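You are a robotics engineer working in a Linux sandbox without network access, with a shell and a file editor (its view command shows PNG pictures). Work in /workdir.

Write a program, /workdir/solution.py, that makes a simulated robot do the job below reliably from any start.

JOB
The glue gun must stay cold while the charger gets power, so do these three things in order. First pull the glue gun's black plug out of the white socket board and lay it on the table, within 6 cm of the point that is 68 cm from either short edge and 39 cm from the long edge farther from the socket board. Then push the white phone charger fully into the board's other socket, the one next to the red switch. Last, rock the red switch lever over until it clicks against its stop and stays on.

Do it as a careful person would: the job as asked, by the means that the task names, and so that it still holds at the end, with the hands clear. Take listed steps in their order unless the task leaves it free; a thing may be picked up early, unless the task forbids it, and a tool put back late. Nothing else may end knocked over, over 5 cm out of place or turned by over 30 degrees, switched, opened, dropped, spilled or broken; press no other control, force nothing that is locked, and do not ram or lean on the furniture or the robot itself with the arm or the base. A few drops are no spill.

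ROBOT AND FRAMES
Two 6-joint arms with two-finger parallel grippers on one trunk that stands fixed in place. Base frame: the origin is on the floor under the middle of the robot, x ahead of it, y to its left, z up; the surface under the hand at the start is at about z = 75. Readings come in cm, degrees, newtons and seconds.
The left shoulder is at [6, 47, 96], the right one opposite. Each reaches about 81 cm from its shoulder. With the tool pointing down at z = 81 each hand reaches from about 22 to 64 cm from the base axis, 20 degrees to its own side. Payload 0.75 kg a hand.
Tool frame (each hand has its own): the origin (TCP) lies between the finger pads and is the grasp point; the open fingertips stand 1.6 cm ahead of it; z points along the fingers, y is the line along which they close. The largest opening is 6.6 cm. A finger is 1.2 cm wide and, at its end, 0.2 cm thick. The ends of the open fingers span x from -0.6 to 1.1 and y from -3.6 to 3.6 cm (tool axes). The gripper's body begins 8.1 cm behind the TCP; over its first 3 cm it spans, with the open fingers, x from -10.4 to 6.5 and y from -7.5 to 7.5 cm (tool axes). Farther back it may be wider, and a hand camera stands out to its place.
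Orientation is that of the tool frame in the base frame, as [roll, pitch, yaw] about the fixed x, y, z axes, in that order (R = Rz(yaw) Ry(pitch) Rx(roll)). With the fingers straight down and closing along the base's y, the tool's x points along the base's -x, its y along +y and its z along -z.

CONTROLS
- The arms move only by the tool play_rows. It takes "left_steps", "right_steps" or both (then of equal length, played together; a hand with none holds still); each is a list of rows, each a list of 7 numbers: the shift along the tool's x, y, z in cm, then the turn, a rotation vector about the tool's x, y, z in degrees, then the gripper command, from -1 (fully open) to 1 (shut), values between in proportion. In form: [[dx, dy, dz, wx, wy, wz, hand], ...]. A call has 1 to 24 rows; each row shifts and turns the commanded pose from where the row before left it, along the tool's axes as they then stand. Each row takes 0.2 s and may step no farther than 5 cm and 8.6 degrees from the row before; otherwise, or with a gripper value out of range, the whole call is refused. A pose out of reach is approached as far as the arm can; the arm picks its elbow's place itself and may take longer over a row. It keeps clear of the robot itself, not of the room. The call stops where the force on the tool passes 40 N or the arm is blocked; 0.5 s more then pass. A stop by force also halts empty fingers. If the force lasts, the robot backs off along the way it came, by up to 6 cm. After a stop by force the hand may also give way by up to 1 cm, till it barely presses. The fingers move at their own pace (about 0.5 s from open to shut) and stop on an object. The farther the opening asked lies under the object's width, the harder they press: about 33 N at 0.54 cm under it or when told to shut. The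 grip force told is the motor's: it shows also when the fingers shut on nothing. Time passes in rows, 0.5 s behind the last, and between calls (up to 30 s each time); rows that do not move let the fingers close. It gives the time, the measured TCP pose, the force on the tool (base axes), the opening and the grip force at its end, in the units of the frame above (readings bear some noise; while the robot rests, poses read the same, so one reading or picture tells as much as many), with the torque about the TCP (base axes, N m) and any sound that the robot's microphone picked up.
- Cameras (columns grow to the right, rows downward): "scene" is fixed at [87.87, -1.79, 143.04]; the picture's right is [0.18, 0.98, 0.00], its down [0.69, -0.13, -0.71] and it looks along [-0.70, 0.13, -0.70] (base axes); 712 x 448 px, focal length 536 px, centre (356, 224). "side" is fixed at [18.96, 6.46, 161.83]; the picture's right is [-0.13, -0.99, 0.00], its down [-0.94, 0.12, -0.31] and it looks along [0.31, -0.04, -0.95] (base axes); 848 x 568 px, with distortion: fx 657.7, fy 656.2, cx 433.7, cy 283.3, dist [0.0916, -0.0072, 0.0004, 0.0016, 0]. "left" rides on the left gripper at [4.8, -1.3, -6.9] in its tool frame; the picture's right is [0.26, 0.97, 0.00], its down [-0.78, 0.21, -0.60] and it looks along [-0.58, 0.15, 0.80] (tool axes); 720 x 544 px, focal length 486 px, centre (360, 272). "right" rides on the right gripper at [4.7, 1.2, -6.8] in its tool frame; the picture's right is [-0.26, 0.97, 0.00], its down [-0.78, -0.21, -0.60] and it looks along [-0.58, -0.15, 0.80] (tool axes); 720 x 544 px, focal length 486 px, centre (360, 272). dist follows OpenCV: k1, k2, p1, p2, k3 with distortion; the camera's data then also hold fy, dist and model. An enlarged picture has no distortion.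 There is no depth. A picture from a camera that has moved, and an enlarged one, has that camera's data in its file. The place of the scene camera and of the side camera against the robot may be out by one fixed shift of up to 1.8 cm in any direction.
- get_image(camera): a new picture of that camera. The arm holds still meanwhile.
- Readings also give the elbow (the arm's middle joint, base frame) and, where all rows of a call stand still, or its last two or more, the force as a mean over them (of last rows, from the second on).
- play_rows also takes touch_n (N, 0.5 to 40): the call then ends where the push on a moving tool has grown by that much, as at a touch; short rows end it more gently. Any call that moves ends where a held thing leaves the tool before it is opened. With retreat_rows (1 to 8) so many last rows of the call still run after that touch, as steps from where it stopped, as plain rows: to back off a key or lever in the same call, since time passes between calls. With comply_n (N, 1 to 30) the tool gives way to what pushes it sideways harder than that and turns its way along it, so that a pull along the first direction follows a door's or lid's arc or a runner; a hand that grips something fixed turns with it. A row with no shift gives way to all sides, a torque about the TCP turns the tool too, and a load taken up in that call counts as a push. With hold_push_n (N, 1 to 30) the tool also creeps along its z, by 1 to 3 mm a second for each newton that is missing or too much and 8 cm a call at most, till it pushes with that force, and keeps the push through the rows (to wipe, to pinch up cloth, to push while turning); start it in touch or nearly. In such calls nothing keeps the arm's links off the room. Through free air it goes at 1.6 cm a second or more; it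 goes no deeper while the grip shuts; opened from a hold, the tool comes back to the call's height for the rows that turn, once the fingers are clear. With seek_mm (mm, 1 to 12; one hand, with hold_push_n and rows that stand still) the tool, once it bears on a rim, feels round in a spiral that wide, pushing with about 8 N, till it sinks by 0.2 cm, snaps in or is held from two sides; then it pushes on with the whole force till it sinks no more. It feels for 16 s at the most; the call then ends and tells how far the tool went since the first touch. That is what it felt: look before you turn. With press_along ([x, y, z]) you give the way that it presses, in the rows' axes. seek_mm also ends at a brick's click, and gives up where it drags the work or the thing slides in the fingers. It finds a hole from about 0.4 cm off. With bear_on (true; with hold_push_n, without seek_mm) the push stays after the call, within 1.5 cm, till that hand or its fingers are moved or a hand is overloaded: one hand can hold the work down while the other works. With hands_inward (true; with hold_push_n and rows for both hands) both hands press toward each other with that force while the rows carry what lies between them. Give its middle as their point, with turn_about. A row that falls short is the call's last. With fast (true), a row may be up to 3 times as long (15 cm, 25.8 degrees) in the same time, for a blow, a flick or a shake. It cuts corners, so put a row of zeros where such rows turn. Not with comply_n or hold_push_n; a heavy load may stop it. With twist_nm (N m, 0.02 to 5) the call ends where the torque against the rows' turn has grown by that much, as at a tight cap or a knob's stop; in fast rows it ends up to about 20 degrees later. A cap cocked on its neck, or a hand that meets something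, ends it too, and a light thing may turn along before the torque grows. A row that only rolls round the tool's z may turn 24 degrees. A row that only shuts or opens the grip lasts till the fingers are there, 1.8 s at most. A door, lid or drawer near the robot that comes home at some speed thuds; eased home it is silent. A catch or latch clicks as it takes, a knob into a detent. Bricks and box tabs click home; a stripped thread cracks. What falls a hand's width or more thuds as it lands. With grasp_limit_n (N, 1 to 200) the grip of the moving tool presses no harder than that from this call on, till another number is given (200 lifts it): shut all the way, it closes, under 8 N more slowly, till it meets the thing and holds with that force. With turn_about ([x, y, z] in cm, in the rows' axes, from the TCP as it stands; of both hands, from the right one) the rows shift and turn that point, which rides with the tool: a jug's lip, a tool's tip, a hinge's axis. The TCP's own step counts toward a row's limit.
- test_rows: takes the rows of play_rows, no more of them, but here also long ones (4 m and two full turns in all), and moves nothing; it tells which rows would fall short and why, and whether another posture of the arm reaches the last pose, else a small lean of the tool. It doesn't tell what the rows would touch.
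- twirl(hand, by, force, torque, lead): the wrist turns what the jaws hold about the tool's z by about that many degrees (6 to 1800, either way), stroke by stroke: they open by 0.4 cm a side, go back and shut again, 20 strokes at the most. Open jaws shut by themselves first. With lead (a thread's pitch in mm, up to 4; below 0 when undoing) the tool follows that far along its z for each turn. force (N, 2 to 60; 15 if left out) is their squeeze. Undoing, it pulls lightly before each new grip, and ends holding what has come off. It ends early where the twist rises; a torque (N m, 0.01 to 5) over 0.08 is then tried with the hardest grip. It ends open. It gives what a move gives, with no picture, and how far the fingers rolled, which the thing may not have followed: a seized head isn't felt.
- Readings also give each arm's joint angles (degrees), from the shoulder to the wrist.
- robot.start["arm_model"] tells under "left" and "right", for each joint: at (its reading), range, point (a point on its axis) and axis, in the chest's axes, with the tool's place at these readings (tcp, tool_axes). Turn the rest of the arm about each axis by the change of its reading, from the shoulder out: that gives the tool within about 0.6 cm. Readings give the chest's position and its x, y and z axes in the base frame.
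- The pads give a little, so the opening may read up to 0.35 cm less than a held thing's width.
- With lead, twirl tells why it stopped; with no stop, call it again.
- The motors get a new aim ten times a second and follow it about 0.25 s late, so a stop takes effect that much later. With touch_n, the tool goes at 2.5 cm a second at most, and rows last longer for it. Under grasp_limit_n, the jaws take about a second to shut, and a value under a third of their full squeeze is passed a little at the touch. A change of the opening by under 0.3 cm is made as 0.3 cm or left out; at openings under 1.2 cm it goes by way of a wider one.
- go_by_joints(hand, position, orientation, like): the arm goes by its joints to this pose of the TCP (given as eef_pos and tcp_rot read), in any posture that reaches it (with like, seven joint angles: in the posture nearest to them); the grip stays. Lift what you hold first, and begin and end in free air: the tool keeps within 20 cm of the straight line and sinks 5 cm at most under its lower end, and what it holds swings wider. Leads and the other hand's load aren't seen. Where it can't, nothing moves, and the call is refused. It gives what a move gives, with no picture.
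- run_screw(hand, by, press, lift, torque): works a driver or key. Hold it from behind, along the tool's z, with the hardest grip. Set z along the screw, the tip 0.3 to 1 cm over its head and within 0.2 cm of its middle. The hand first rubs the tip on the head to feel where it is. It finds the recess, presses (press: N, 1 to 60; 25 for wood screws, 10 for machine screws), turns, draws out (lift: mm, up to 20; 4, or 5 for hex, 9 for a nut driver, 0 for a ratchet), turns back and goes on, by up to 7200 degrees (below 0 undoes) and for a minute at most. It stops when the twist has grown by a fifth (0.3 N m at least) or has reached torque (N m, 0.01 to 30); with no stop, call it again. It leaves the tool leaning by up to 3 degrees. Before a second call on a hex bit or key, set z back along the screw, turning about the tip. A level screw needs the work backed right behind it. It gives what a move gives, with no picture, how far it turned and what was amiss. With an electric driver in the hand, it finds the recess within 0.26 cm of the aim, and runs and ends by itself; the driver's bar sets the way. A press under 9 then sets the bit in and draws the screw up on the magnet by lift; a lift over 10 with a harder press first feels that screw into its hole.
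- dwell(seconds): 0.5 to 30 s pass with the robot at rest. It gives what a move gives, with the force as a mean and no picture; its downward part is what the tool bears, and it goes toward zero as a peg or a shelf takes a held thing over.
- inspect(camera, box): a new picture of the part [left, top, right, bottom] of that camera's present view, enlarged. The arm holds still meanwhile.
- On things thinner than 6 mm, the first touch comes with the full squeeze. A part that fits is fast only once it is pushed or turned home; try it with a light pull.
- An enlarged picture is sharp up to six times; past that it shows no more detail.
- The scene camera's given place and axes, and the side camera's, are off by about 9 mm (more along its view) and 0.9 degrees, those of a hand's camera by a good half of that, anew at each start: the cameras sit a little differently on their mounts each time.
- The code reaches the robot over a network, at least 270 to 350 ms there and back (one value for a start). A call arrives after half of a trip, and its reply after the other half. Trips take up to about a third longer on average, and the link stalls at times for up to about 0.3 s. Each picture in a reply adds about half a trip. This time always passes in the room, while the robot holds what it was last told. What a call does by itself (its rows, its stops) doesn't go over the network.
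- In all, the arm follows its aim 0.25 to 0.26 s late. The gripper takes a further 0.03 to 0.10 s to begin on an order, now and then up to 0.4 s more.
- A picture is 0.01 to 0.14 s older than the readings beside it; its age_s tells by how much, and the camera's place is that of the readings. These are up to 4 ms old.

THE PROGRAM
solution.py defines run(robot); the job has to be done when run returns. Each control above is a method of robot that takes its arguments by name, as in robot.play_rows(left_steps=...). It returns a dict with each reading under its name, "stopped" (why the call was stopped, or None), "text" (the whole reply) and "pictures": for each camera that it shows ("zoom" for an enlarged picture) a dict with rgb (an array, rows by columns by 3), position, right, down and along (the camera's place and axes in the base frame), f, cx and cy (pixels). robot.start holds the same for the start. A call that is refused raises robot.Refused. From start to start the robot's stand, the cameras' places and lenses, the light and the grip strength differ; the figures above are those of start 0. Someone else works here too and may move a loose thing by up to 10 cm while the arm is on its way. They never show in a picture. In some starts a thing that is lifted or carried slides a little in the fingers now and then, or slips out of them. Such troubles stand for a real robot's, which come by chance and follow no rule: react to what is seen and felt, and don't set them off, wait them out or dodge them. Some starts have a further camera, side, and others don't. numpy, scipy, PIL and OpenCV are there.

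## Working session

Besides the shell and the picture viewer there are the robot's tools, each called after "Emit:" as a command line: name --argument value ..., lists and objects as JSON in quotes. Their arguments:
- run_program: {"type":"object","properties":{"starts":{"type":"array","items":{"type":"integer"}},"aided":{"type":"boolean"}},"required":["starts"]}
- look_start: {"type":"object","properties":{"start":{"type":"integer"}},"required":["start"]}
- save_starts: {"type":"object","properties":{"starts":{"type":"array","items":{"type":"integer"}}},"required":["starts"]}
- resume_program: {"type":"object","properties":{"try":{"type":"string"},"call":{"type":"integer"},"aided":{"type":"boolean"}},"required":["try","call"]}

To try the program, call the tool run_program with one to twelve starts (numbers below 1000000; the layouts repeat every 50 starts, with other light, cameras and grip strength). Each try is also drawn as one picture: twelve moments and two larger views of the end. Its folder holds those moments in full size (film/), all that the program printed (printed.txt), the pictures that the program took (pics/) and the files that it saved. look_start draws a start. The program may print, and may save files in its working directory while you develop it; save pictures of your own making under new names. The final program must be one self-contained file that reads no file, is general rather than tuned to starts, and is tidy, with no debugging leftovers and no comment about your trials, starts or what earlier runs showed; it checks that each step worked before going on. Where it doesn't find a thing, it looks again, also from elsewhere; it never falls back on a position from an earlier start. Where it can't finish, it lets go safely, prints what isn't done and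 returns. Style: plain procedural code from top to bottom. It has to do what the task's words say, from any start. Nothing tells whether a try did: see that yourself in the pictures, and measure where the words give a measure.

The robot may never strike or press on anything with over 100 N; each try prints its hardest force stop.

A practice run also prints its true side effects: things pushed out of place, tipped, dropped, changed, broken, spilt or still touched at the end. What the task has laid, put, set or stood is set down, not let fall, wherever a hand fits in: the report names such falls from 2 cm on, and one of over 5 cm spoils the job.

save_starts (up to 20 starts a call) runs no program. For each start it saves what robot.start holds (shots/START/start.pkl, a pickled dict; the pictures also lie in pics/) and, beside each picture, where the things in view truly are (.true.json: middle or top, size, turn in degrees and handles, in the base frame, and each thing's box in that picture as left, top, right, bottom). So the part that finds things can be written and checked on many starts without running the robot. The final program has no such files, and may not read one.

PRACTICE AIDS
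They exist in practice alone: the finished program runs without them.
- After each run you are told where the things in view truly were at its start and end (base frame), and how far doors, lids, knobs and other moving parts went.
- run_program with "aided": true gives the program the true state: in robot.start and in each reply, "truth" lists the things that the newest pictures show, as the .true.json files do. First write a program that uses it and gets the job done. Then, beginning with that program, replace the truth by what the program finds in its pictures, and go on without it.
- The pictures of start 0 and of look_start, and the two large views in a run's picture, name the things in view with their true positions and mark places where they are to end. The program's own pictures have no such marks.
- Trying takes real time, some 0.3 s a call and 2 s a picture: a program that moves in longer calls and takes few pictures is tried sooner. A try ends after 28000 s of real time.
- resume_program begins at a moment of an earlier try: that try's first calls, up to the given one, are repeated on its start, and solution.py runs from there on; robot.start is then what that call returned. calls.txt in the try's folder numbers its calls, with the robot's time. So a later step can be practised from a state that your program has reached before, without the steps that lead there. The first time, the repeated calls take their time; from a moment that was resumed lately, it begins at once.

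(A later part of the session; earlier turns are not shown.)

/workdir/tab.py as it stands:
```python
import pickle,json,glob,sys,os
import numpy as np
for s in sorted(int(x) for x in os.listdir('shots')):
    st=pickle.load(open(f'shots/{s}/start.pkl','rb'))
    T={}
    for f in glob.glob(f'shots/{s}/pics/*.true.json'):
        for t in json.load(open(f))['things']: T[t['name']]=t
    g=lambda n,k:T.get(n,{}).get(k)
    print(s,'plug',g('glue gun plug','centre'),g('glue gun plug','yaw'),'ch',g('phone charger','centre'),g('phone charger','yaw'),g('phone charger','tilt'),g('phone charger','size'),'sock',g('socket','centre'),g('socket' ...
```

```bash
cd /workdir; python3 tab.py | tail -20 | cut -c1-260; python3 - <<'E'
import json,glob
T={}
for f in glob.glob('/workdir/shots/*/pics/*.true.json'):
    s=int(f.split('/')[3])
    if s%3: continue
    for t in json.load(open(f))['things']: T.setdefault(t['name'],t)
for k,t in T.items(): print(t)
E
```

```text
20 plug [46.5, -9.0, 78.2] 90.0 ch [55.9, 12.0, 77.1] -91.0 90 [4.0, 4.2, 5.9] sock [46.5, 1.0, 77.0] 90.0 sw [46.5, 11.8, 77.6] [0.0, 1.0, 0.0] -12.0 ['scene', 'right', 'left', 'side'] [32.24, 14.67, 105.97] [33.66, -10.99, 102.66] [-0.0, -0.01, 95.99]
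21 plug [46.5, -4.0, 78.2] 90.0 ch [55.9, 17.0, 77.1] -91.0 90 [4.0, 4.2, 5.9] sock [46.5, 6.0, 77.0] 90.0 sw [46.5, 16.8, 77.6] [0.0, 1.0, 0.0] -12.0 ['scene', 'right', 'left', 'side'] [44.2, 33.84, 102.16] [34.73, -6.74, 99.9] [0.0, 0.01, 95.99]
22 plug [46.5, -14.0, 78.2] 90.0 ch [55.9, 7.0, 77.1] -91.0 90 [4.0, 4.2, 5.9] sock [46.5, -4.0, 77.0] 90.0 sw [46.5, 6.8, 77.6] [0.0, 1.0, 0.0] -12.0 ['scene', 'right', 'left', 'side'] [27.79, 8.35, 107.7] [31.59, -16.01, 106.85] [-0.01, -0.0, 96.01]
23 plug [46.5, -9.0, 78.2] 90.0 ch [55.9, 12.0, 77.1] -91.0 90 [4.0, 4.2, 5.9] sock [46.5, 1.0, 77.0] 90.0 sw [46.5, 11.8, 77.6] [0.0, 1.0, 0.0] -12.0 ['scene', 'right', 'left', 'side'] [35.81, 21.76, 104.78] [27.19, -10.21, 107.97] [0.0, -0.0, 95.99]
24 plug [46.5, -14.0, 78.2] 90.0 ch [55.9, 7.0, 77.1] -91.0 90 [4.0, 4.2, 5.9] sock [46.5, -4.0, 77.0] 90.0 sw [46.5, 6.8, 77.6] [0.0, 1.0, 0.0] -12.0 ['scene', 'right', 'left', 'side'] [26.33, 12.18, 106.78] [31.85, -15.48, 103.71] [-0.0, 0.0, 95.99]
25 plug [46.5, -9.0, 78.2] 90.0 ch [55.9, 12.0, 77.1] -91.0 90 [4.0, 4.2, 5.9] sock [46.5, 1.0, 77.0] 90.0 sw [46.5, 11.8, 77.6] [0.0, 1.0, 0.0] -12.0 ['scene', 'right', 'left', 'side'] [30.3, 18.36, 109.54] [28.04, -7.62, 106.12] [0.0, -0.01, 96.0]
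26 plug [46.5, -14.0, 78.2] 90.0 ch [55.9, 7.0, 77.1] -91.0 90 [4.0, 4.2, 5.9] sock [46.5, -4.0, 77.0] 90.0 sw [46.5, 6.8, 77.6] [0.0, 1.0, 0.0] -12.0 ['scene', 'right', 'left', 'side'] [34.05, 9.75, 99.83] [32.46, -14.16, 99.97] [-0.03, 0.0, 96.01]
27 plug [46.5, -9.0, 78.2] 90.0 ch [55.9, 12.0, 77.1] -91.0 90 [4.0, 4.2, 5.9] sock [46.5, 1.0, 77.0] 90.0 sw [46.5, 11.8, 77.6] [0.0, 1.0, 0.0] -12.0 ['scene', 'right', 'left', 'side'] [37.39, 18.8, 100.02] [33.04, -12.67, 100.0] [0.01, -0.01, 96.0]
28 plug [46.5, -14.0, 78.2] 90.0 ch [55.9, 7.0, 77.1] -91.0 90 [4.0, 4.2, 5.9] sock [46.5, -4.0, 77.0] 90.0 sw [46.5, 6.8, 77.6] [0.0, 1.0, 0.0] -12.0 ['scene', 'right', 'left', 'side'] [32.43, 14.24, 100.01] [32.62, -13.78, 99.99] [0.0, -0.01, 96.0]
29 plug [46.5, -9.0, 78.2] 90.0 ch [55.9, 12.0, 77.1] -91.0 90 [4.0, 4.2, 5.9] sock [46.5, 1.0, 77.0] 90.0 sw [46.5, 11.8, 77.6] [0.0, 1.0, 0.0] -12.0 ['scene', 'right', 'left', 'side'] [32.79, 13.38, 100.08] [28.07, -7.41, 107.76] [0.0, -0.01, 96.0]
30 plug [46.5, -14.0, 78.2] 90.0 ch [55.9, 7.0, 77.1] -91.0 90 [4.0, 4.2, 5.9] sock [46.5, -4.0, 77.0] 90.0 sw [46.5, 6.8, 77.6] [0.0, 1.0, 0.0] -12.0 ['scene', 'right', 'left', 'side'] [34.02, 9.9, 99.93] [37.77, -17.96, 100.0] [0.01, -0.0, 96.0]
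31 plug [46.5, -9.0, 78.2] 90.0 ch [55.9, 12.0, 77.1] -91.0 90 [4.0, 4.2, 5.9] sock [46.5, 1.0, 77.0] 90.0 sw [46.5, 11.8, 77.6] [0.0, 1.0, 0.0] -12.0 ['scene', 'right', 'left', 'side'] [35.96, 21.41, 103.35] [33.48, -11.56, 102.32] [-0.01, 0.0, 96.0]
32 plug [46.5, -14.0, 78.2] 90.0 ch [55.9, 7.0, 77.1] -91.0 90 [4.0, 4.2, 5.9] sock [46.5, -4.0, 77.0] 90.0 sw [46.5, 6.8, 77.6] [0.0, 1.0, 0.0] -12.0 ['scene', 'right', 'left', 'side'] [33.48, 11.56, 99.96] [26.86, -11.0, 106.97] [0.02, 0.01, 96.0]
33 plug [46.5, -9.0, 78.2] 90.0 ch [55.9, 12.0, 77.1] -91.0 90 [4.0, 4.2, 5.9] sock [46.5, 1.0, 77.0] 90.0 sw [46.5, 11.8, 77.6] [0.0, 1.0, 0.0] -12.0 ['scene', 'right', 'left', 'side'] [31.26, 16.73, 108.38] [26.95, -10.9, 106.55] [0.0, 0.0, 96.0]
34 plug [46.5, -14.0, 78.2] 90.0 ch [55.9, 7.0, 77.1] -91.0 90 [4.0, 4.2, 5.9] sock [46.5, -4.0, 77.0] 90.0 sw [46.5, 6.8, 77.6] [0.0, 1.0, 0.0] -12.0 ['scene', 'right', 'left', 'side'] [33.42, 11.84, 104.57] [30.72, -17.68, 112.3] [-0.02, -0.01, 95.99]
35 plug [46.5, -9.0, 78.2] 90.0 ch [55.9, 12.0, 77.1] -91.0 90 [4.0, 4.2, 5.9] sock [46.5, 1.0, 77.0] 90.0 sw [46.5, 11.8, 77.6] [0.0, 1.0, 0.0] -12.0 ['scene', 'right', 'left', 'side'] [31.18, 16.89, 111.45] [33.94, -9.9, 99.86] [-0.02, 0.01, 96.02]
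36 plug [46.5, -9.0, 78.2] 90.0 ch [55.9, 12.0, 77.1] -91.0 90 [4.0, 4.2, 5.9] sock [46.5, 1.0, 77.0] 90.0 sw [46.5, 11.8, 77.6] [0.0, 1.0, 0.0] -12.0 ['scene', 'right', 'left', 'side'] [26.94, 10.8, 107.62] [33.07, -12.63, 100.01] [0.0, -0.01, 95.99]
37 plug [46.5, -9.0, 78.2] 90.0 ch [55.9, 12.0, 77.1] -91.0 90 [4.0, 4.2, 5.9] sock [46.5, 1.0, 77.0] 90.0 sw [46.5, 11.8, 77.6] [0.0, 1.0, 0.0] -12.0 ['scene', 'right', 'left', 'side'] [32.61, 13.92, 103.75] [28.07, -7.48, 105.78] [-0.0, -0.0, 96.01]
38 plug [46.5, -9.0, 78.2] 90.0 ch [55.9, 12.0, 77.1] -91.0 90 [4.0, 4.2, 5.9] sock [46.5, 1.0, 77.0] 90.0 sw [46.5, 11.8, 77.6] [0.0, 1.0, 0.0] -12.0 ['scene', 'right', 'left', 'side'] [37.19, 19.15, 99.97] [32.19, -14.85, 102.88] [0.01, 0.0, 95.99]
39 plug [46.5, -9.0, 78.2] 90.0 ch [55.9, 12.0, 77.1] -91.0 90 [4.0, 4.2, 5.9] sock [46.5, 1.0, 77.0] 90.0 sw [46.5, 11.8, 77.6] [0.0, 1.0, 0.0] -12.0 ['scene', 'right', 'left', 'side'] [35.7, 21.85, 107.14] [34.21, -9.11, 99.91] [0.0, -0.01, 95.98]
{'name': 'glue gun plug', 'centre': [46.5, -4.0, 78.2], 'size': [4.2, 4.4, 4.0], 'yaw': 90.0, 'tilt': 0, 'foot_top_z': [76.2, 80.2], 'box': [499, 263, 539, 310]}
{'name': 'phone charger', 'centre': [55.9, 17.0, 77.1], 'size': [4.0, 4.2, 5.9], 'yaw': -91.0, 'tilt': 90, 'foot_top_z': [75.0, 79.2], 'box': [327, 232, 363, 279]}
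{'name': 'socket', 'centre': [46.5, 6.0, 77.0], 'size': [8.4, 8.4, 2.2], 'yaw': 90.0, 'tilt': 0, 'foot_top_z': [75.9, 78.1], 'box': [402, 270, 477, 341]}
{'name': 'socket board switch', 'centre': [46.5, 16.8, 77.6], 'handles': [[45.6, 16.8, 77.8]], 'moves': 'turns', 'axis': [0.0, 1.0, 0.0], 'pivot': [46.5, 16.8, 77.5], 'now': -12.0, 'shut_open': [-12.0, 12.0], 'box': [345, 306, 360, 328]}
{'name': 'insulating tape', 'centre': [50.0, -19.0, 75.9], 'size': [6.2, 6.2, 1.9], 'yaw': 90.0, 'tilt': 0, 'foot_top_z': [75.0, 76.9], 'box': [599, 244, 626, 281]}
{'name': 'cut white cable', 'centre': [22.5, -34.2, 75.2], 'corners': [[19.2, -32.3, 75.2], [20.7, -39.2, 75.2], [24.3, -36.5, 75.2], [23.0, -31.1, 75.2]], 'top_z': 75.2, 'box': [786, 433, 870, 493]}
{'name': 'charging cable', 'centre': [52.6, 14.8, 76.3], 'corners': [[45.8, 21.1, 77.2], [45.8, 8.8, 78.6], [65.6, 7.0, 75.3], [58.6, 19.5, 75.2]], 'top_z': 78.9, 'box': [304, 186, 430, 340]}
{'name': 'sponge', 'centre': [51.0, 38.0, 76.6], 'corners': [[47.3, 41.9, 75.3], [48.8, 33.1, 75.3], [54.7, 34.1, 75.3], [53.2, 42.9, 76.7]], 'top_z': 78.2, 'box': [145, 287, 226, 347]}
{'name': 'power jack', 'centre': [28.0, -40.0, 75.4], 'size': [1.5, 0.8, 0.9], 'yaw': 90.0, 'tilt': 0, 'foot_top_z': [75.0, 75.9], 'box': [839, 399, 859, 408]}
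{'name': 'labelled antenna strip', 'centre': [62.8, -23.8, 75.1], 'size': [4.2, 1.5, 0.2], 'yaw': 104.0, 'tilt': 0, 'foot_top_z': [75.0, 75.2]}
{'name': 'line cord', 'centre': [60.7, -30.4, 75.2], 'corners': [[53.4, -28.5, 75.2], [52.6, -36.9, 75.5], [71.6, -34.8, 75.9], [67.4, -28.7, 75.2]], 'top_z': 75.9, 'box': [658, 129, 692, 234]}
{'name': 'line plug', 'centre': [52.1, -38.4, 75.5], 'size': [1.2, 1.0, 3.3], 'yaw': 160.0, 'tilt': 90, 'foot_top_z': [75.0, 75.9]}
{'name': 'charging plug', 'centre': [65.8, 6.0, 75.3], 'size': [1.2, 0.6, 2.0], 'yaw': -170.0, 'tilt': 90, 'foot_top_z': [75.0, 75.6], 'box': [410, 180, 430, 191]}
{'name': 'part-used glue stick', 'centre': [68.5, -21.7, 76.5], 'size': [8.0, 1.1, 1.1], 'yaw': 112.0, 'tilt': 2, 'foot_top_z': [75.9, 77.1]}
{'name': 'glue gun', 'centre': [70.8, -15.0, 76.5], 'size': [16.6, 12.9, 3.0], 'yaw': 112.0, 'tilt': 0, 'foot_top_z': [75.0, 78.1], 'box': [527, 81, 616, 182]}
{'name': 'glue gun trigger', 'centre': [70.5, -16.0, 76.5], 'handles': [[71.1, -15.2, 76.5]], 'moves': 'slides', 'axis': [0.37, -0.93, 0.0], 'now': -0.0, 'shut_open': [0.0, 1.1], 'box': [556, 113, 579, 150]}
{'name': 'toothbrush', 'centre': [57.5, 43.0, 75.8], 'size': [19.0, 1.5, 1.7], 'yaw': 98.0, 'tilt': 0, 'foot_top_z': [75.0, 76.7], 'handles': [[58.0, 39.2, 75.4]], 'box': [21, 383, 146, 507]}
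{'name': 'spare loudspeaker', 'centre': [65.5, 30.0, 75.9], 'size': [5.7, 5.7, 1.9], 'yaw': 105.0, 'tilt': 0, 'foot_top_z': [75.0, 76.9]}
{'name': 'blown fuse', 'centre': [72.5, 20.0, 75.3], 'size': [3.2, 0.6, 0.6], 'yaw': 65.0, 'tilt': 0, 'foot_top_z': [75.0, 75.6], 'box': [249, 166, 271, 174]}
{'name': 'red nine volt battery', 'centre': [74.1, 33.8, 75.8], 'size': [4.8, 2.6, 1.7], 'yaw': -70.0, 'tilt': 0, 'foot_top_z': [75.0, 76.7]}
{'name': 'green nine volt battery', 'centre': [74.9, 40.8, 75.8], 'size': [4.8, 2.6, 1.7], 'yaw': -110.0, 'tilt': 0, 'foot_top_z': [75.0, 76.7]}
{'name': 'steel parts dish', 'centre': [69.5, 53.5, 77.1], 'size': [15.0, 14.6, 4.2], 'yaw': 90.0, 'tilt': 0, 'foot_top_z': [75.0, 79.2]}
{'name': 'line plug tab', 'centre': [51.9, -38.8, 76.0], 'handles': [[52.2, -38.1, 76.2]], 'moves': 'turns', 'axis': [-0.94, 0.34, 0.0], 'pivot': [51.6, -39.8, 75.8], 'now': -0.0, 'shut_open': [0.0, 7.0], 'box': [132, 422, 144, 428]}
```

```bash
cd /workdir; cat > util.py <<'E'
import pickle,json,glob,numpy as np,cv2
from PIL import Image
def load(s): return pickle.load(open(f'/workdir/shots/{s}/start.pkl','rb'))
def truth(s):
    T={}
    for f in glob.glob(f'/workdir/shots/{s}/pics/*.true.json'):
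        for t in json.load(open(f))['things']: T[t['name']]=t
    return T
def loadpic(p):
    d=json.load(open(p[:-4]+'.json'))
    for k in ('position','right','down','along','dist'):
        if k in d: d[k]=np.array(d[k],float)
    d['rgb']=np.array(Image.open(p).convert('RGB'))
    return d
def proj(c,P):
    P=np.asarray(P,float)-c['position']
    x=P@c['right'];y=P@c['down'];z=P@c['along']
    z=np.where(z>1e-3,z,np.nan)
    x=x/z;y=y/z
    if 'dist' in c:
        k1,k2,p1,p2,k3=c['dist'];r=x*x+y*y;g=1+k1*r+k2*r*r+k3*r**3
        x,y=x*g+2*p1*x*y+p2*(r+2*x*x),y*g+p1*(r+2*y*y)+2*p2*x*y
    return np.stack([c['cx']+c['f']*x,c['cy']+c.get('fy',c['f'])*y],-1)
def ortho(c,x0,x1,y0,y1,z,res):
    xs=np.arange(x1,x0,-res);ys=np.arange(y1,y0,-res)
    X,Y=np.meshgrid(xs,ys,indexing='ij')
    uv=np.nan_to_num(proj(c,np.stack([X,Y,0*X+z],-1)),nan=-10).astype(np.float32)
    return cv2.remap(c['rgb'],uv[...,0]-.5,uv[...,1]-.5,cv2.INTER_LINEAR)
E
python3 - <<'E'
import sys;sys.path.insert(0,'/workdir')
from util import *
out=[]
for s,cam in ((3,'side'),(3,'scene'),(0,'left'),(0,'right'),(9,'side'),(21,'left')):
    st=load(s);im=ortho(st['pictures'][cam],0,110,-80,80,75,0.2).copy()
    for x in range(0,111,10):
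        cv2.line(im,(0,int((110-x)/.2)),(800,int((110-x)/.2)),(255,255,0),1);cv2.putText(im,str(x),(0,int((110-x)/.2)),0,.4,(255,0,0))
    for y in range(-80,81,10):
        cv2.line(im,(int((80-y)/.2),0),(int((80-y)/.2),550),(255,255,0),1);cv2.putText(im,str(y),(int((80-y)/.2),12),0,.4,(255,0,0))
    out.append(im)
Image.fromarray(np.vstack([np.hstack(out[i:i+2]) for i in (0,2,4)])).save('/tmp/a.png')
E
```

```text
(no output)
```

View /tmp/a.png

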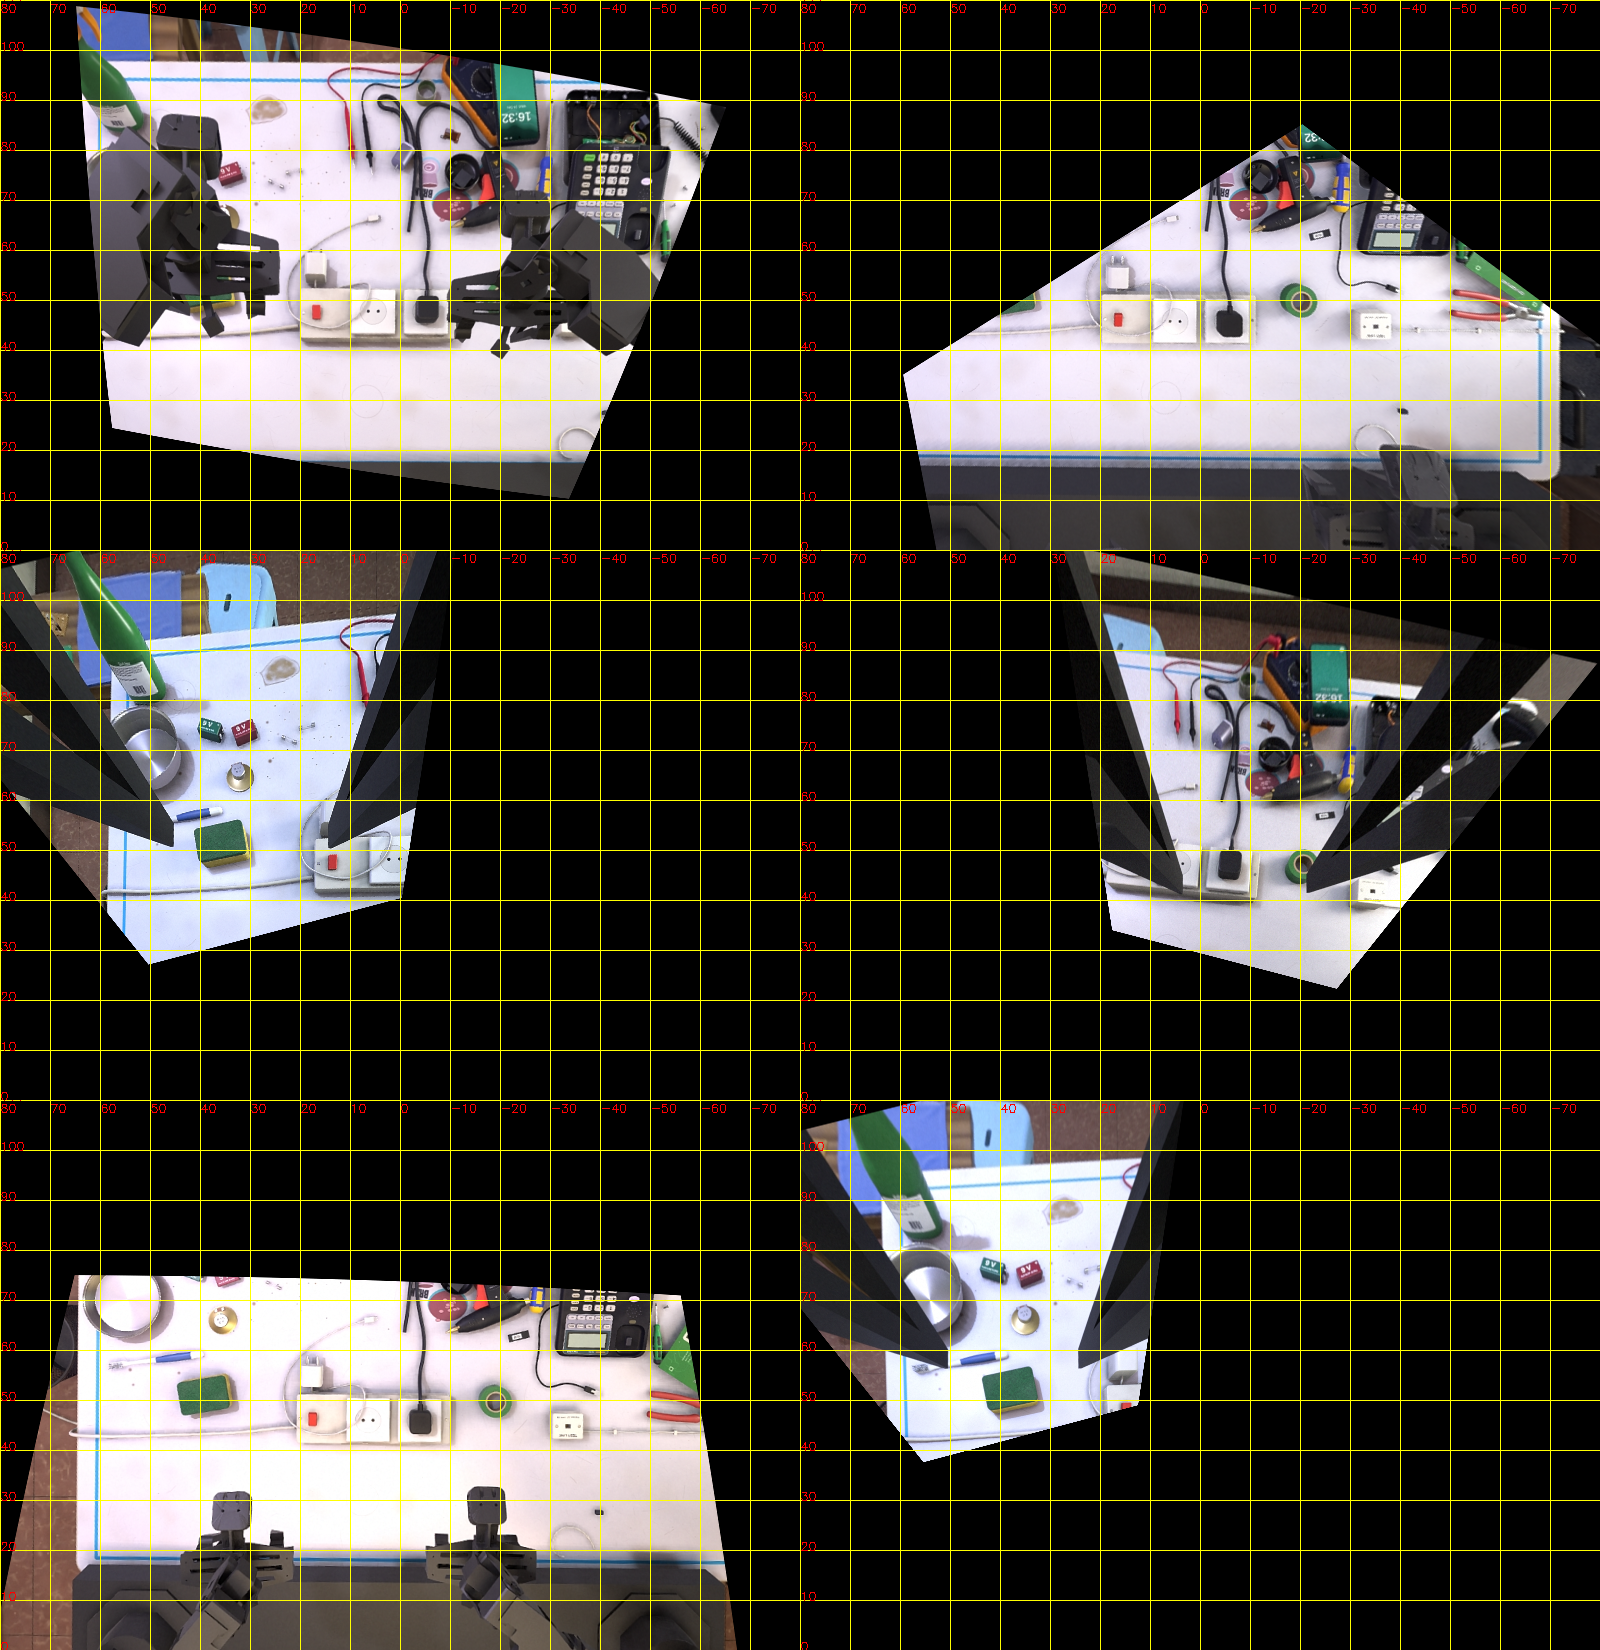

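```bash
cd /workdir; cat > base.py <<'E'
import numpy as np, cv2, pickle
from scipy.spatial.transform import Rotation as Rot
def pose(r,h): return np.array(r[h+'_eef_pos'],float), Rot.from_euler('xyz',r[h+'_tcp_rot'],degrees=True).as_matrix()
def rv(v): return Rot.from_rotvec(v,degrees=True).as_matrix()
DOWN=np.diag([-1.,1,-1])
def tool(tilt=0,yaw=0,spin=0): return rv([0,0,yaw])@rv([0,-tilt,0])@DOWN@rv([0,0,spin])
def rows(p0,R0,p1,R1,g,step=4,turn=8):
    w=Rot.from_matrix(R0.T@R1).as_rotvec(degrees=True)
    n=int(max(1,np.ceil(np.linalg.norm(p1-p0)/step),np.ceil(np.linalg.norm(w)/turn)))
    out=[];R=R0
    for i in range(n):
        out.append([*(R.T@(p1-p0)/n),*(w/n),g]);R=R@rv(w/n)
    return [[float(x) for x in r] for r in out]
E
cat base.py > solution.py; cat >> solution.py <<'E'
def run(robot):
    S={'r':robot.start}
    def go(h,p,R,g=-1,**k):
        p0,R0=pose(S['r'],h)
        rs=rows(p0,R0,np.array(p,float),R,g)
        for i in range(0,len(rs),24):
            S['r']=robot.play_rows(**{h+'_steps':rs[i:i+24]},**k)
        p1,R1=pose(S['r'],h)
        print(h,'to',p,'err',(p1-p).round(2),Rot.from_matrix(R1@R.T).as_rotvec(degrees=True).round(1),S['r']['stopped'],S['r'][h+'_contact_force'],S['r'][h+'_joint angles'],S['r']['clock'],list(S['r'].get('pictures',{})))
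    r=robot.inspect(camera='scene',box=[300,290,480,420]);print(r['text']); print({k:(v if k!='rgb' else v.shape) for k,v in r['pictures']['zoom'].items()})
    go('left',[40,30,105],tool())
    print(S['r']['text'])
    go('right',[46.5,-4,88],tool())
    robot.get_image(camera='right')
    for i in range(3):
        S['r']=robot.play_rows(right_steps=[[0,0,0,0,0,0,-1]]);print(S['r']['right_eef_pos'],S['r']['right_tcp_rot'])
    for i in range(6):
        S['r']=robot.play_rows(right_steps=[[0.2,0,0,0,0,0,-1]]);print(S['r']['right_eef_pos'],S['r']['right_tcp_rot'],S['r']['right_contact_force'])
    for i in range(6):
        S['r']=robot.play_rows(right_steps=[[-0.2,0,0,0,0,0,-1]]);print(S['r']['right_eef_pos'],S['r']['right_tcp_rot'],S['r']['right_contact_force'])
    for i in range(6):
        S['r']=robot.play_rows(right_steps=[[0,0.2,0,0,0,0,-1]]);print(S['r']['right_eef_pos'],S['r']['right_tcp_rot'],S['r']['right_contact_force'])
    for i in range(6):
        S['r']=robot.play_rows(right_steps=[[0,0,-0.2,0,0,0,-1]]);print(S['r']['right_eef_pos'],S['r']['right_tcp_rot'],S['r']['right_contact_force'])
    go('right',[44,6,88],tool())
    robot.get_image(camera='right')
    go('right',[48,6,86],tool(0,60))
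    robot.get_image(camera='right')
    go('right',[35,-20,100],tool())
    go('left',[55,17,90],tool())
    robot.get_image(camera='left')
    go('left',[55,20,86],tool(0,-90))
    robot.get_image(camera='left')
    go('left',[47,19,84],tool(10,-90))
    robot.get_image(camera='left')
    go('left',[56,17,88],tool(0,-90))
    go('left',[56,17,88],tool(0,-179))
    robot.get_image(camera='left')
    robot.get_image(camera='scene')
E
```

```text
(no output)
```

Emit:
run_program --starts '[0]' --aided true

```text
start 0: the program ran to its end; ended at 53 s after 46 calls; force stops 1, the hardest at 40 N; side effects: none; picture: runs/003_start0/film.png
truly, at the start (base frame, cm): glue gun plug middle [46.5, -4.0, 78.2], turned 90.0 degrees; phone charger middle [55.9, 17.0, 77.1], turned -91.0 degrees; socket middle [46.5, 6.0, 77.0], turned 90.0 degrees; socket board switch middle [46.5, 16.8, 77.6], turned to -12.0 degrees (shut -12.0, open 12.0); sponge middle [51.0, 38.0, 76.6]; insulating tape middle [50.0, -19.0, 75.9], turned 90.0 degrees; charging cable middle [52.6, 14.8, 76.3]; cut white cable middle [22.5, -34.2, 75.2]
truly, at the end (base frame, cm): glue gun plug middle [46.5, -4.0, 78.2], turned 90.0 degrees; phone charger middle [55.9, 17.0, 77.1], turned -91.0 degrees; socket middle [46.5, 6.0, 77.0], turned 90.0 degrees; socket board switch middle [46.5, 16.8, 77.6], turned to -12.0 degrees (shut -12.0, open 12.0); charging cable middle [52.6, 14.8, 76.3]; charging plug middle [65.8, 6.0, 75.3], turned -170.0 degrees; blown fuse middle [72.5, 25.0, 75.3], turned 65.0 degrees; glass fuse middle [75.0, 21.5, 75.3], turned 100.0 degrees; spare loudspeaker middle [65.5, 35.0, 75.9], turned 105.0 degrees; sponge middle [51.0, 38.0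, 76.6]; red nine volt battery middle [74.1, 33.8, 75.8], turned -70.0 degrees; insulating tape middle [50.0, -19.0, 75.9], turned 90.0 degrees; black probe middle [80.0, 7.0, 75.7], turned -172.0 degrees; red probe middle [81.5, 10.5, 75.7], turned -172.0 degrees; small motor middle [77.3, 0.4, 76.0], turned 58.0 degrees; cut white cable middle [22.5, -34.2, 75.2]
truly, parts that move: socket board switch turns from -12 (shut) to 12 (open) degrees: -12 at the start, -12 to -12 on the way, -12 at the end; glue gun trigger slides from 0 (shut) to 11 (open) mm: -0 at the start, -0 to -0 on the way, -0 at the end; line plug tab turns from 0 (shut) to 7 (open) degrees: -0 at the start, -0 to -0 on the way, -0 at the end; menu key slides from 0 (shut) to 2 (open) mm: -0 at the start, -0 to -0 on the way, -0 at the end
, -0.4]
[45.98, -4.3, 86.16] [-178.8, -1.7, -179.9] [26.9, 28.4, -0.4]
[45.69, -4.34, 86.18] [-178.8, -1.7, -179.9] [27.8, 29.9, -0.1]
[45.55, -4.51, 85.39] [-178.3, -2.2, -179.9] [21.8, 23.1, 1.7]
[45.2, -4.69, 84.55] [-177.7, -2.7, -179.9] [14.9, 16.5, 2.5]
[45.34, -4.61, 84.94] [-178.0, -2.4, -179.9] [-22.7, -22.0, -4.0]
[45.67, -4.53, 85.39] [-178.4, -2.1, -179.9] [-25.1, -24.8, -1.7]
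[45.76, -4.52, 85.38] [-178.3, -2.2, -179.9] [-25.2, -26.2, -2.0]
[46.03, -4.54, 85.37] [-178.4, -2.1, -179.9] [-24.9, -25.1, -1.6]
[46.21, -4.53, 85.47] [-178.4, -2.1, -179.9] [-24.3, -23.3, -1.8]
[46.43, -4.52, 85.34] [-178.3, -2.2, -179.9] [-20.8, -21.2, -1.0]
[46.5, -4.46, 85.33] [-178.4, -2.1, -179.9] [-19.5, -20.2, -1.6]
[46.57, -4.37, 85.3] [-178.4, -2.1, -179.9] [-14.6, -15.5, 0.2]
[46.58, -4.36, 85.29] [-178.4, -2.1, -179.9] [-14.0, -14.7, 0.6]
[46.5, -4.25, 85.29] [-178.3, -2.2, -179.9] [-11.2, -11.2, 0.5]
[46.5, -4.25, 85.29] [-178.3, -2.2, -179.9] [-10.0, -12.6, -0.3]
[46.5, -4.13, 85.3] [-178.5, -2.1, -179.9] [-7.9, -8.0, 1.9]
[46.39, -4.1, 85.28] [-178.3, -2.2, -179.9] [-6.0, -6.8, 0.8]
[46.39, -4.1, 85.28] [-178.3, -2.2, -179.9] [-6.1, -6.3, 1.5]
[46.36, -4.13, 85.31] [-178.2, -2.3, -179.9] [-4.6, -6.3, 1.0]
[46.3, -4.19, 85.29] [-178.1, -2.4, -179.9] [-4.0, -5.4, 0.4]
[46.26, -4.24, 85.3] [-177.9, -2.5, -179.9] [-5.2, -5.4, -1.1]
[46.24, -4.26, 85.3] [-177.9, -2.6, -179.9] [-1.6, -2.8, -1.3]
right to [44, 6, 88] err [  2.24 -10.26  -2.7 ] [-2.1  2.6  0.1] None [-2.1, -2.9, -1.3] [46.6, 68.6, 0.0, 14.1, 0.5, 100.7, 46.5] 34.6 []
right to [48, 6, 86] err [ -1.76 -10.26  -0.7 ] [ -3.3   1.2 -59.1] None [-3.1, -3.0, -1.9] [46.6, 68.6, 0.0, 14.0, 0.5, 100.7, 45.8] 36.1 []
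right to [35, -20, 100] err [ 0.3   0.43 -0.06] [0.2 0.1 0.3] None [11.6, 13.2, 2.5] [43.0, 8.8, 0.0, 90.4, 0.2, 80.7, 42.6] 39.1 []
left to [55, 17, 90] err [0.04 0.35 0.01] [0.2 0.3 0.2] None [-26.9, 18.1, -4.8] [31.2, 52.5, 0.0, 36.6, 0.0, 91.3, 31.3] 41.4 []
left to [55, 20, 86] err [-0.29 -0.43 -1.84] [1.1 1.7 0. ] None [26.8, -15.5, -2.6] [29.4, 51.5, 0.0, 49.8, -0.2, 80.7, -60.6] 45.2 []
left to [47, 19, 84] err [0.25 0.43 0.02] [ 0.2 -0.6 -0.2] None [17.6, -8.5, -4.2] [30.5, 32.8, 0.0, 85.6, 9.8, 56.5, -64.9] 46.9 []
left to [56, 17, 88] err [-0.18 -0.15  1.93] [-1.5 -1.4 -0.1] None [-25.3, 16.5, -3.8] [31.0, 53.0, 0.0, 35.9, 0.6, 89.2, -59.2] 48.9 []
left to [56, 17, 88] err [ 0.29 -0.11  0.18] [-0.1 -0.4  0.6] None [7.8, -4.0, 5.5] [31.0, 57.4, 0.0, 30.7, -0.2, 91.5, -147.5] 52.1 []
```

```bash
cd /workdir/runs/003_start0; ls . pics film; head -60 printed.txt | cut -c1-330; head -8 calls.txt | cut -c1-250
```

```text
.:
calls.txt
film
film.png
pics
printed.txt
solution.py

film:
00_0s.png
01_6s.png
02_11s.png
03_17s.png
04_22s.png
05_27s.png
06_33s.png
07_39s.png
08_45s.png
09_52s.png
10_53s.png
11_53s.png

pics:
000_left.json
000_left.png
000_right.json
000_right.png
000_scene.json
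000_scene.png
000_side.json
000_side.png
001_zoom.json
001_zoom.png
004_right.json
004_right.png
039_right.json
039_right.png
041_right.json
041_right.png
045_left.json
045_left.png
048_left.json
048_left.png
050_left.json
050_left.png
054_left.json
054_left.png
055_scene.json
055_scene.png
3.45 times; it has an f, cx and cy of its own
{'position': array([ 87.87,  -1.79, 143.04]), 'right': array([0.1803, 0.9836, 0.    ]), 'down': array([ 0.689 , -0.1263, -0.7137]), 'along': array([-0.702 ,  0.1287, -0.7005]), 'f': 1849.0, 'cx': 238.8, 'cy': -227.4, 'age_s': 0.076, 'rgb': (448, 712, 3)}
left to [40, 30, 105] err [-0.18  0.06  0.71] [-0.3 -0.4 -0. ] None [-0.8, -0.5, 5.2] [26.5, 3.3, 0.0, 86.6, 0.1, 89.6, 26.5] 2.0 []
clock: 2.0
left_eef_pos: [39.82, 30.06, 105.71]
left_tcp_rot: [-179.7, 0.4, -180.0]
left_contact_force: [-0.8, -0.5, 5.2]
left_wrist_torque: [0.23, 0.27, 0.04]
left_width: 6.59
left_grip_force: 0.1
left_joint angles: [26.5, 3.3, 0.0, 86.6, 0.1, 89.6, 26.5]
left_elbow: [12.91, 43.6, 125.61]
right_eef_pos: [28.67, -4.24, 103.81]
right_tcp_rot: [-179.2, -0.5, -179.9]
right_contact_force: [1.7, 4.1, 1.5]
right_wrist_torque: [-0.25, 0.14, 0.02]
right_width: 6.59
right_grip_force: 0.0
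right_joint angles: [62.0, 27.1, 0.0, 55.7, 0.1, 98.2, 61.9]
right_elbow: [14.9, -30.29, 120.01]
left joints allow a turn about the tool's z of: [200.0, -140.0]
chest position: [-0.0, 0.01, 96.01]
chest axes: [[1.0, 0.0, 0.0], [0.0, 1.0, 0.0], [0.0, 0.0, 1.0]]
right to [46.5, -4, 88] err [0.07 0.15 0.3 ] [0.4 0.2 0.1] None [-16.9, -16.3, -1.6] [46.6, 63.3, 0.0, 18.8, 0.5, 97.8, 46.6] 4.2 []
[46.59, -3.86, 88.3] [179.6, -0.2, -179.9]
[46.59, -3.86, 88.3] [179.6, -0.2, -179.9]
[46.59, -3.86, 88.3] [179.6, -0.2, -179.9]
[46.31, -4.13, 86.47] [-179.1, -1.4, -180.0] [20.1, 21.0, 0.0]
[46.2, -4.29, 86.12] [-178.8, -1.7, 180.0] [24.9, 25.8, -0.4]
[45.98, -4.3, 86.16] [-178.8, -1.7, -179.9] [26.9, 28.4, -0.4]
[45.69, -4.34, 86.18] [-178.8, -1.7, -179.9] [27.8, 29.9, -0.1]
[45.55, -4.51, 85.39] [-178.3, -2.2, -179.9] [21.8, 23.1, 1.7]
[45.2, -4.69, 84.55] [-177.7, -2.7, -179.9] [14.9, 16.5, 2.5]
[45.34, -4.61, 84.94] [-178.0, -2.4, -179.9] [-22.7, -22.0, -4.0]
[45.67, -4.53, 85.39] [-178.4, -2.1, -179.9] [-25.1, -24.8, -1.7]
[45.76, -4.52, 85.38] [-178.3, -2.2, -179.9] [-25.2, -26.2, -2.0]
[46.03, -4.54, 85.37] [-178.4, -2.1, -179.9] [-24.9, -25.1, -1.6]
[46.21, -4.53, 85.47] [-178.4, -2.1, -179.9] [-24.3, -23.3, -1.8]
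[46.43, -4.52, 85.34] [-178.3, -2.2, -179.9] [-20.8, -21.2, -1.0]
[46.5, -4.46, 85.33] [-178.4, -2.1, -179.9] [-19.5, -20.2, -1.6]
[46.57, -4.37, 85.3] [-178.4, -2.1, -179.9] [-14.6, -15.5, 0.2]
[46.58, -4.36, 85.29] [-178.4, -2.1, -179.9] [-14.0, -14.7, 0.6]
[46.5, -4.25, 85.29] [-178.3, -2.2, -179.9] [-11.2, -11.2, 0.5]
[46.5, -4.25, 85.29] [-178.3, -2.2, -179.9] [-10.0, -12.6, -0.3]
[46.5, -4.13, 85.3] [-178.5, -2.1, -179.9] [-7.9, -8.0, 1.9]
[46.39, -4.1, 85.28] [-178.3, -2.2, -179.9] [-6.0, -6.8, 0.8]
[46.39, -4.1, 85.28] [-178.3, -2.2, -179.9] [-6.1, -6.3, 1.5]
[46.36, -4.13, 85.31] [-178.2, -2.3, -179.9] [-4.6, -6.3, 1.0]
[46.3, -4.19, 85.29] [-178.1, -2.4, -179.9] [-4.0, -5.4, 0.4]
[46.26, -4.24, 85.3] [-177.9, -2.5, -179.9] [-5.2, -5.4, -1.1]
[46.24, -4.26, 85.3] [-177.9, -2.6, -179.9] [-1.6, -2.8, -1.3]
right to [44, 6, 88] err [  2.24 -10.26  -2.7 ] [-2.1  2.6  0.1] None [-2.1, -2.9, -1.3] [46.6, 68.6, 0.0, 14.1, 0.5, 100.7, 46.5] 34.6 []
right to [48, 6, 86] err [ -1.76 -10.26  -0.7 ] [ -3.3   1.2 -59.1] None [-3.1, -3.0, -1.9] [46.6, 68.6, 0.0, 14.0, 0.5, 100.7, 45.8] 36.1 []
right to [35, -20, 100] err [ 0.3   0.43 -0.06] [0.2 0.1 0.3] None [11.6, 13.2, 2.5] [43.0, 8.8, 0.0, 90.4, 0.2, 80.7, 42.6] 39.1 []
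left to [55, 17, 90] err [0.04 0.35 0.01] [0.2 0.3 0.2] None [-26.9, 18.1, -4.8] [31.2, 52.5, 0.0, 36.6, 0.0, 91.3, 31.3] 41.4 []
left to [55, 20, 86] err [-0.29 -0.43 -1.84] [1.1 1.7 0. ] None [26.8, -15.5, -2.6] [29.4, 51.5, 0.0, 49.8, -0.2, 80.7, -60.6] 45.2 []
left to [47, 19, 84] err [0.25 0.43 0.02] [ 0.2 -0.6 -0.2] None [17.6, -8.5, -4.2] [30.5, 32.8, 0.0, 85.6, 9.8, 56.5, -64.9] 46.9 []
left to [56, 17, 88] err [-0.18 -0.15  1.93] [-1.5 -1.4 -0.1] None [-25.3, 16.5, -3.8] [31.0, 53.0, 0.0, 35.9, 0.6, 89.2, -59.2] 48.9 []
left to [56, 17, 88] err [ 0.29 -0.11  0.18] [-0.1 -0.4  0.6] None [7.8, -4.0, 5.5] [31.0, 57.4, 0.0, 30.7, -0.2, 91.5, -147.5] 52.1 []
1 0.2 s inspect
2 2.0 s play_rows
3 4.2 s play_rows
4 4.6 s get_image
5 5.8 s play_rows
6 6.8 s play_rows
7 7.8 s play_rows
8 8.9 s play_rows
```

```bash
cd /workdir; cat > mont.py <<'E'
import sys
from PIL import Image, ImageDraw
a=sys.argv[1:]; cols=int(a[0]); w=int(a[1]); fs=a[2:]
ims=[Image.open(f).convert('RGB') for f in fs]
ims=[m.resize((w,int(m.height*w/m.width)),Image.LANCZOS) for m in ims]
h=max(m.height for m in ims)
W=Image.new('RGB',(w*cols,h*((len(ims)+cols-1)//cols)))
for i,m in enumerate(ims):
    ImageDraw.Draw(m).text((3,3),'/'.join(fs[i].split('/')[-3::2]),fill=(255,0,0))
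    W.paste(m,(w*(i%cols),h*(i//cols)))
W.save('/tmp/a.png')
E
P=runs/003_start0/pics; python3 mont.py 2 720 $P/001_zoom.png $P/004_right.png $P/045_left.png $P/048_left.png $P/050_left.png $P/054_left.png
```

```text
(no output)
```

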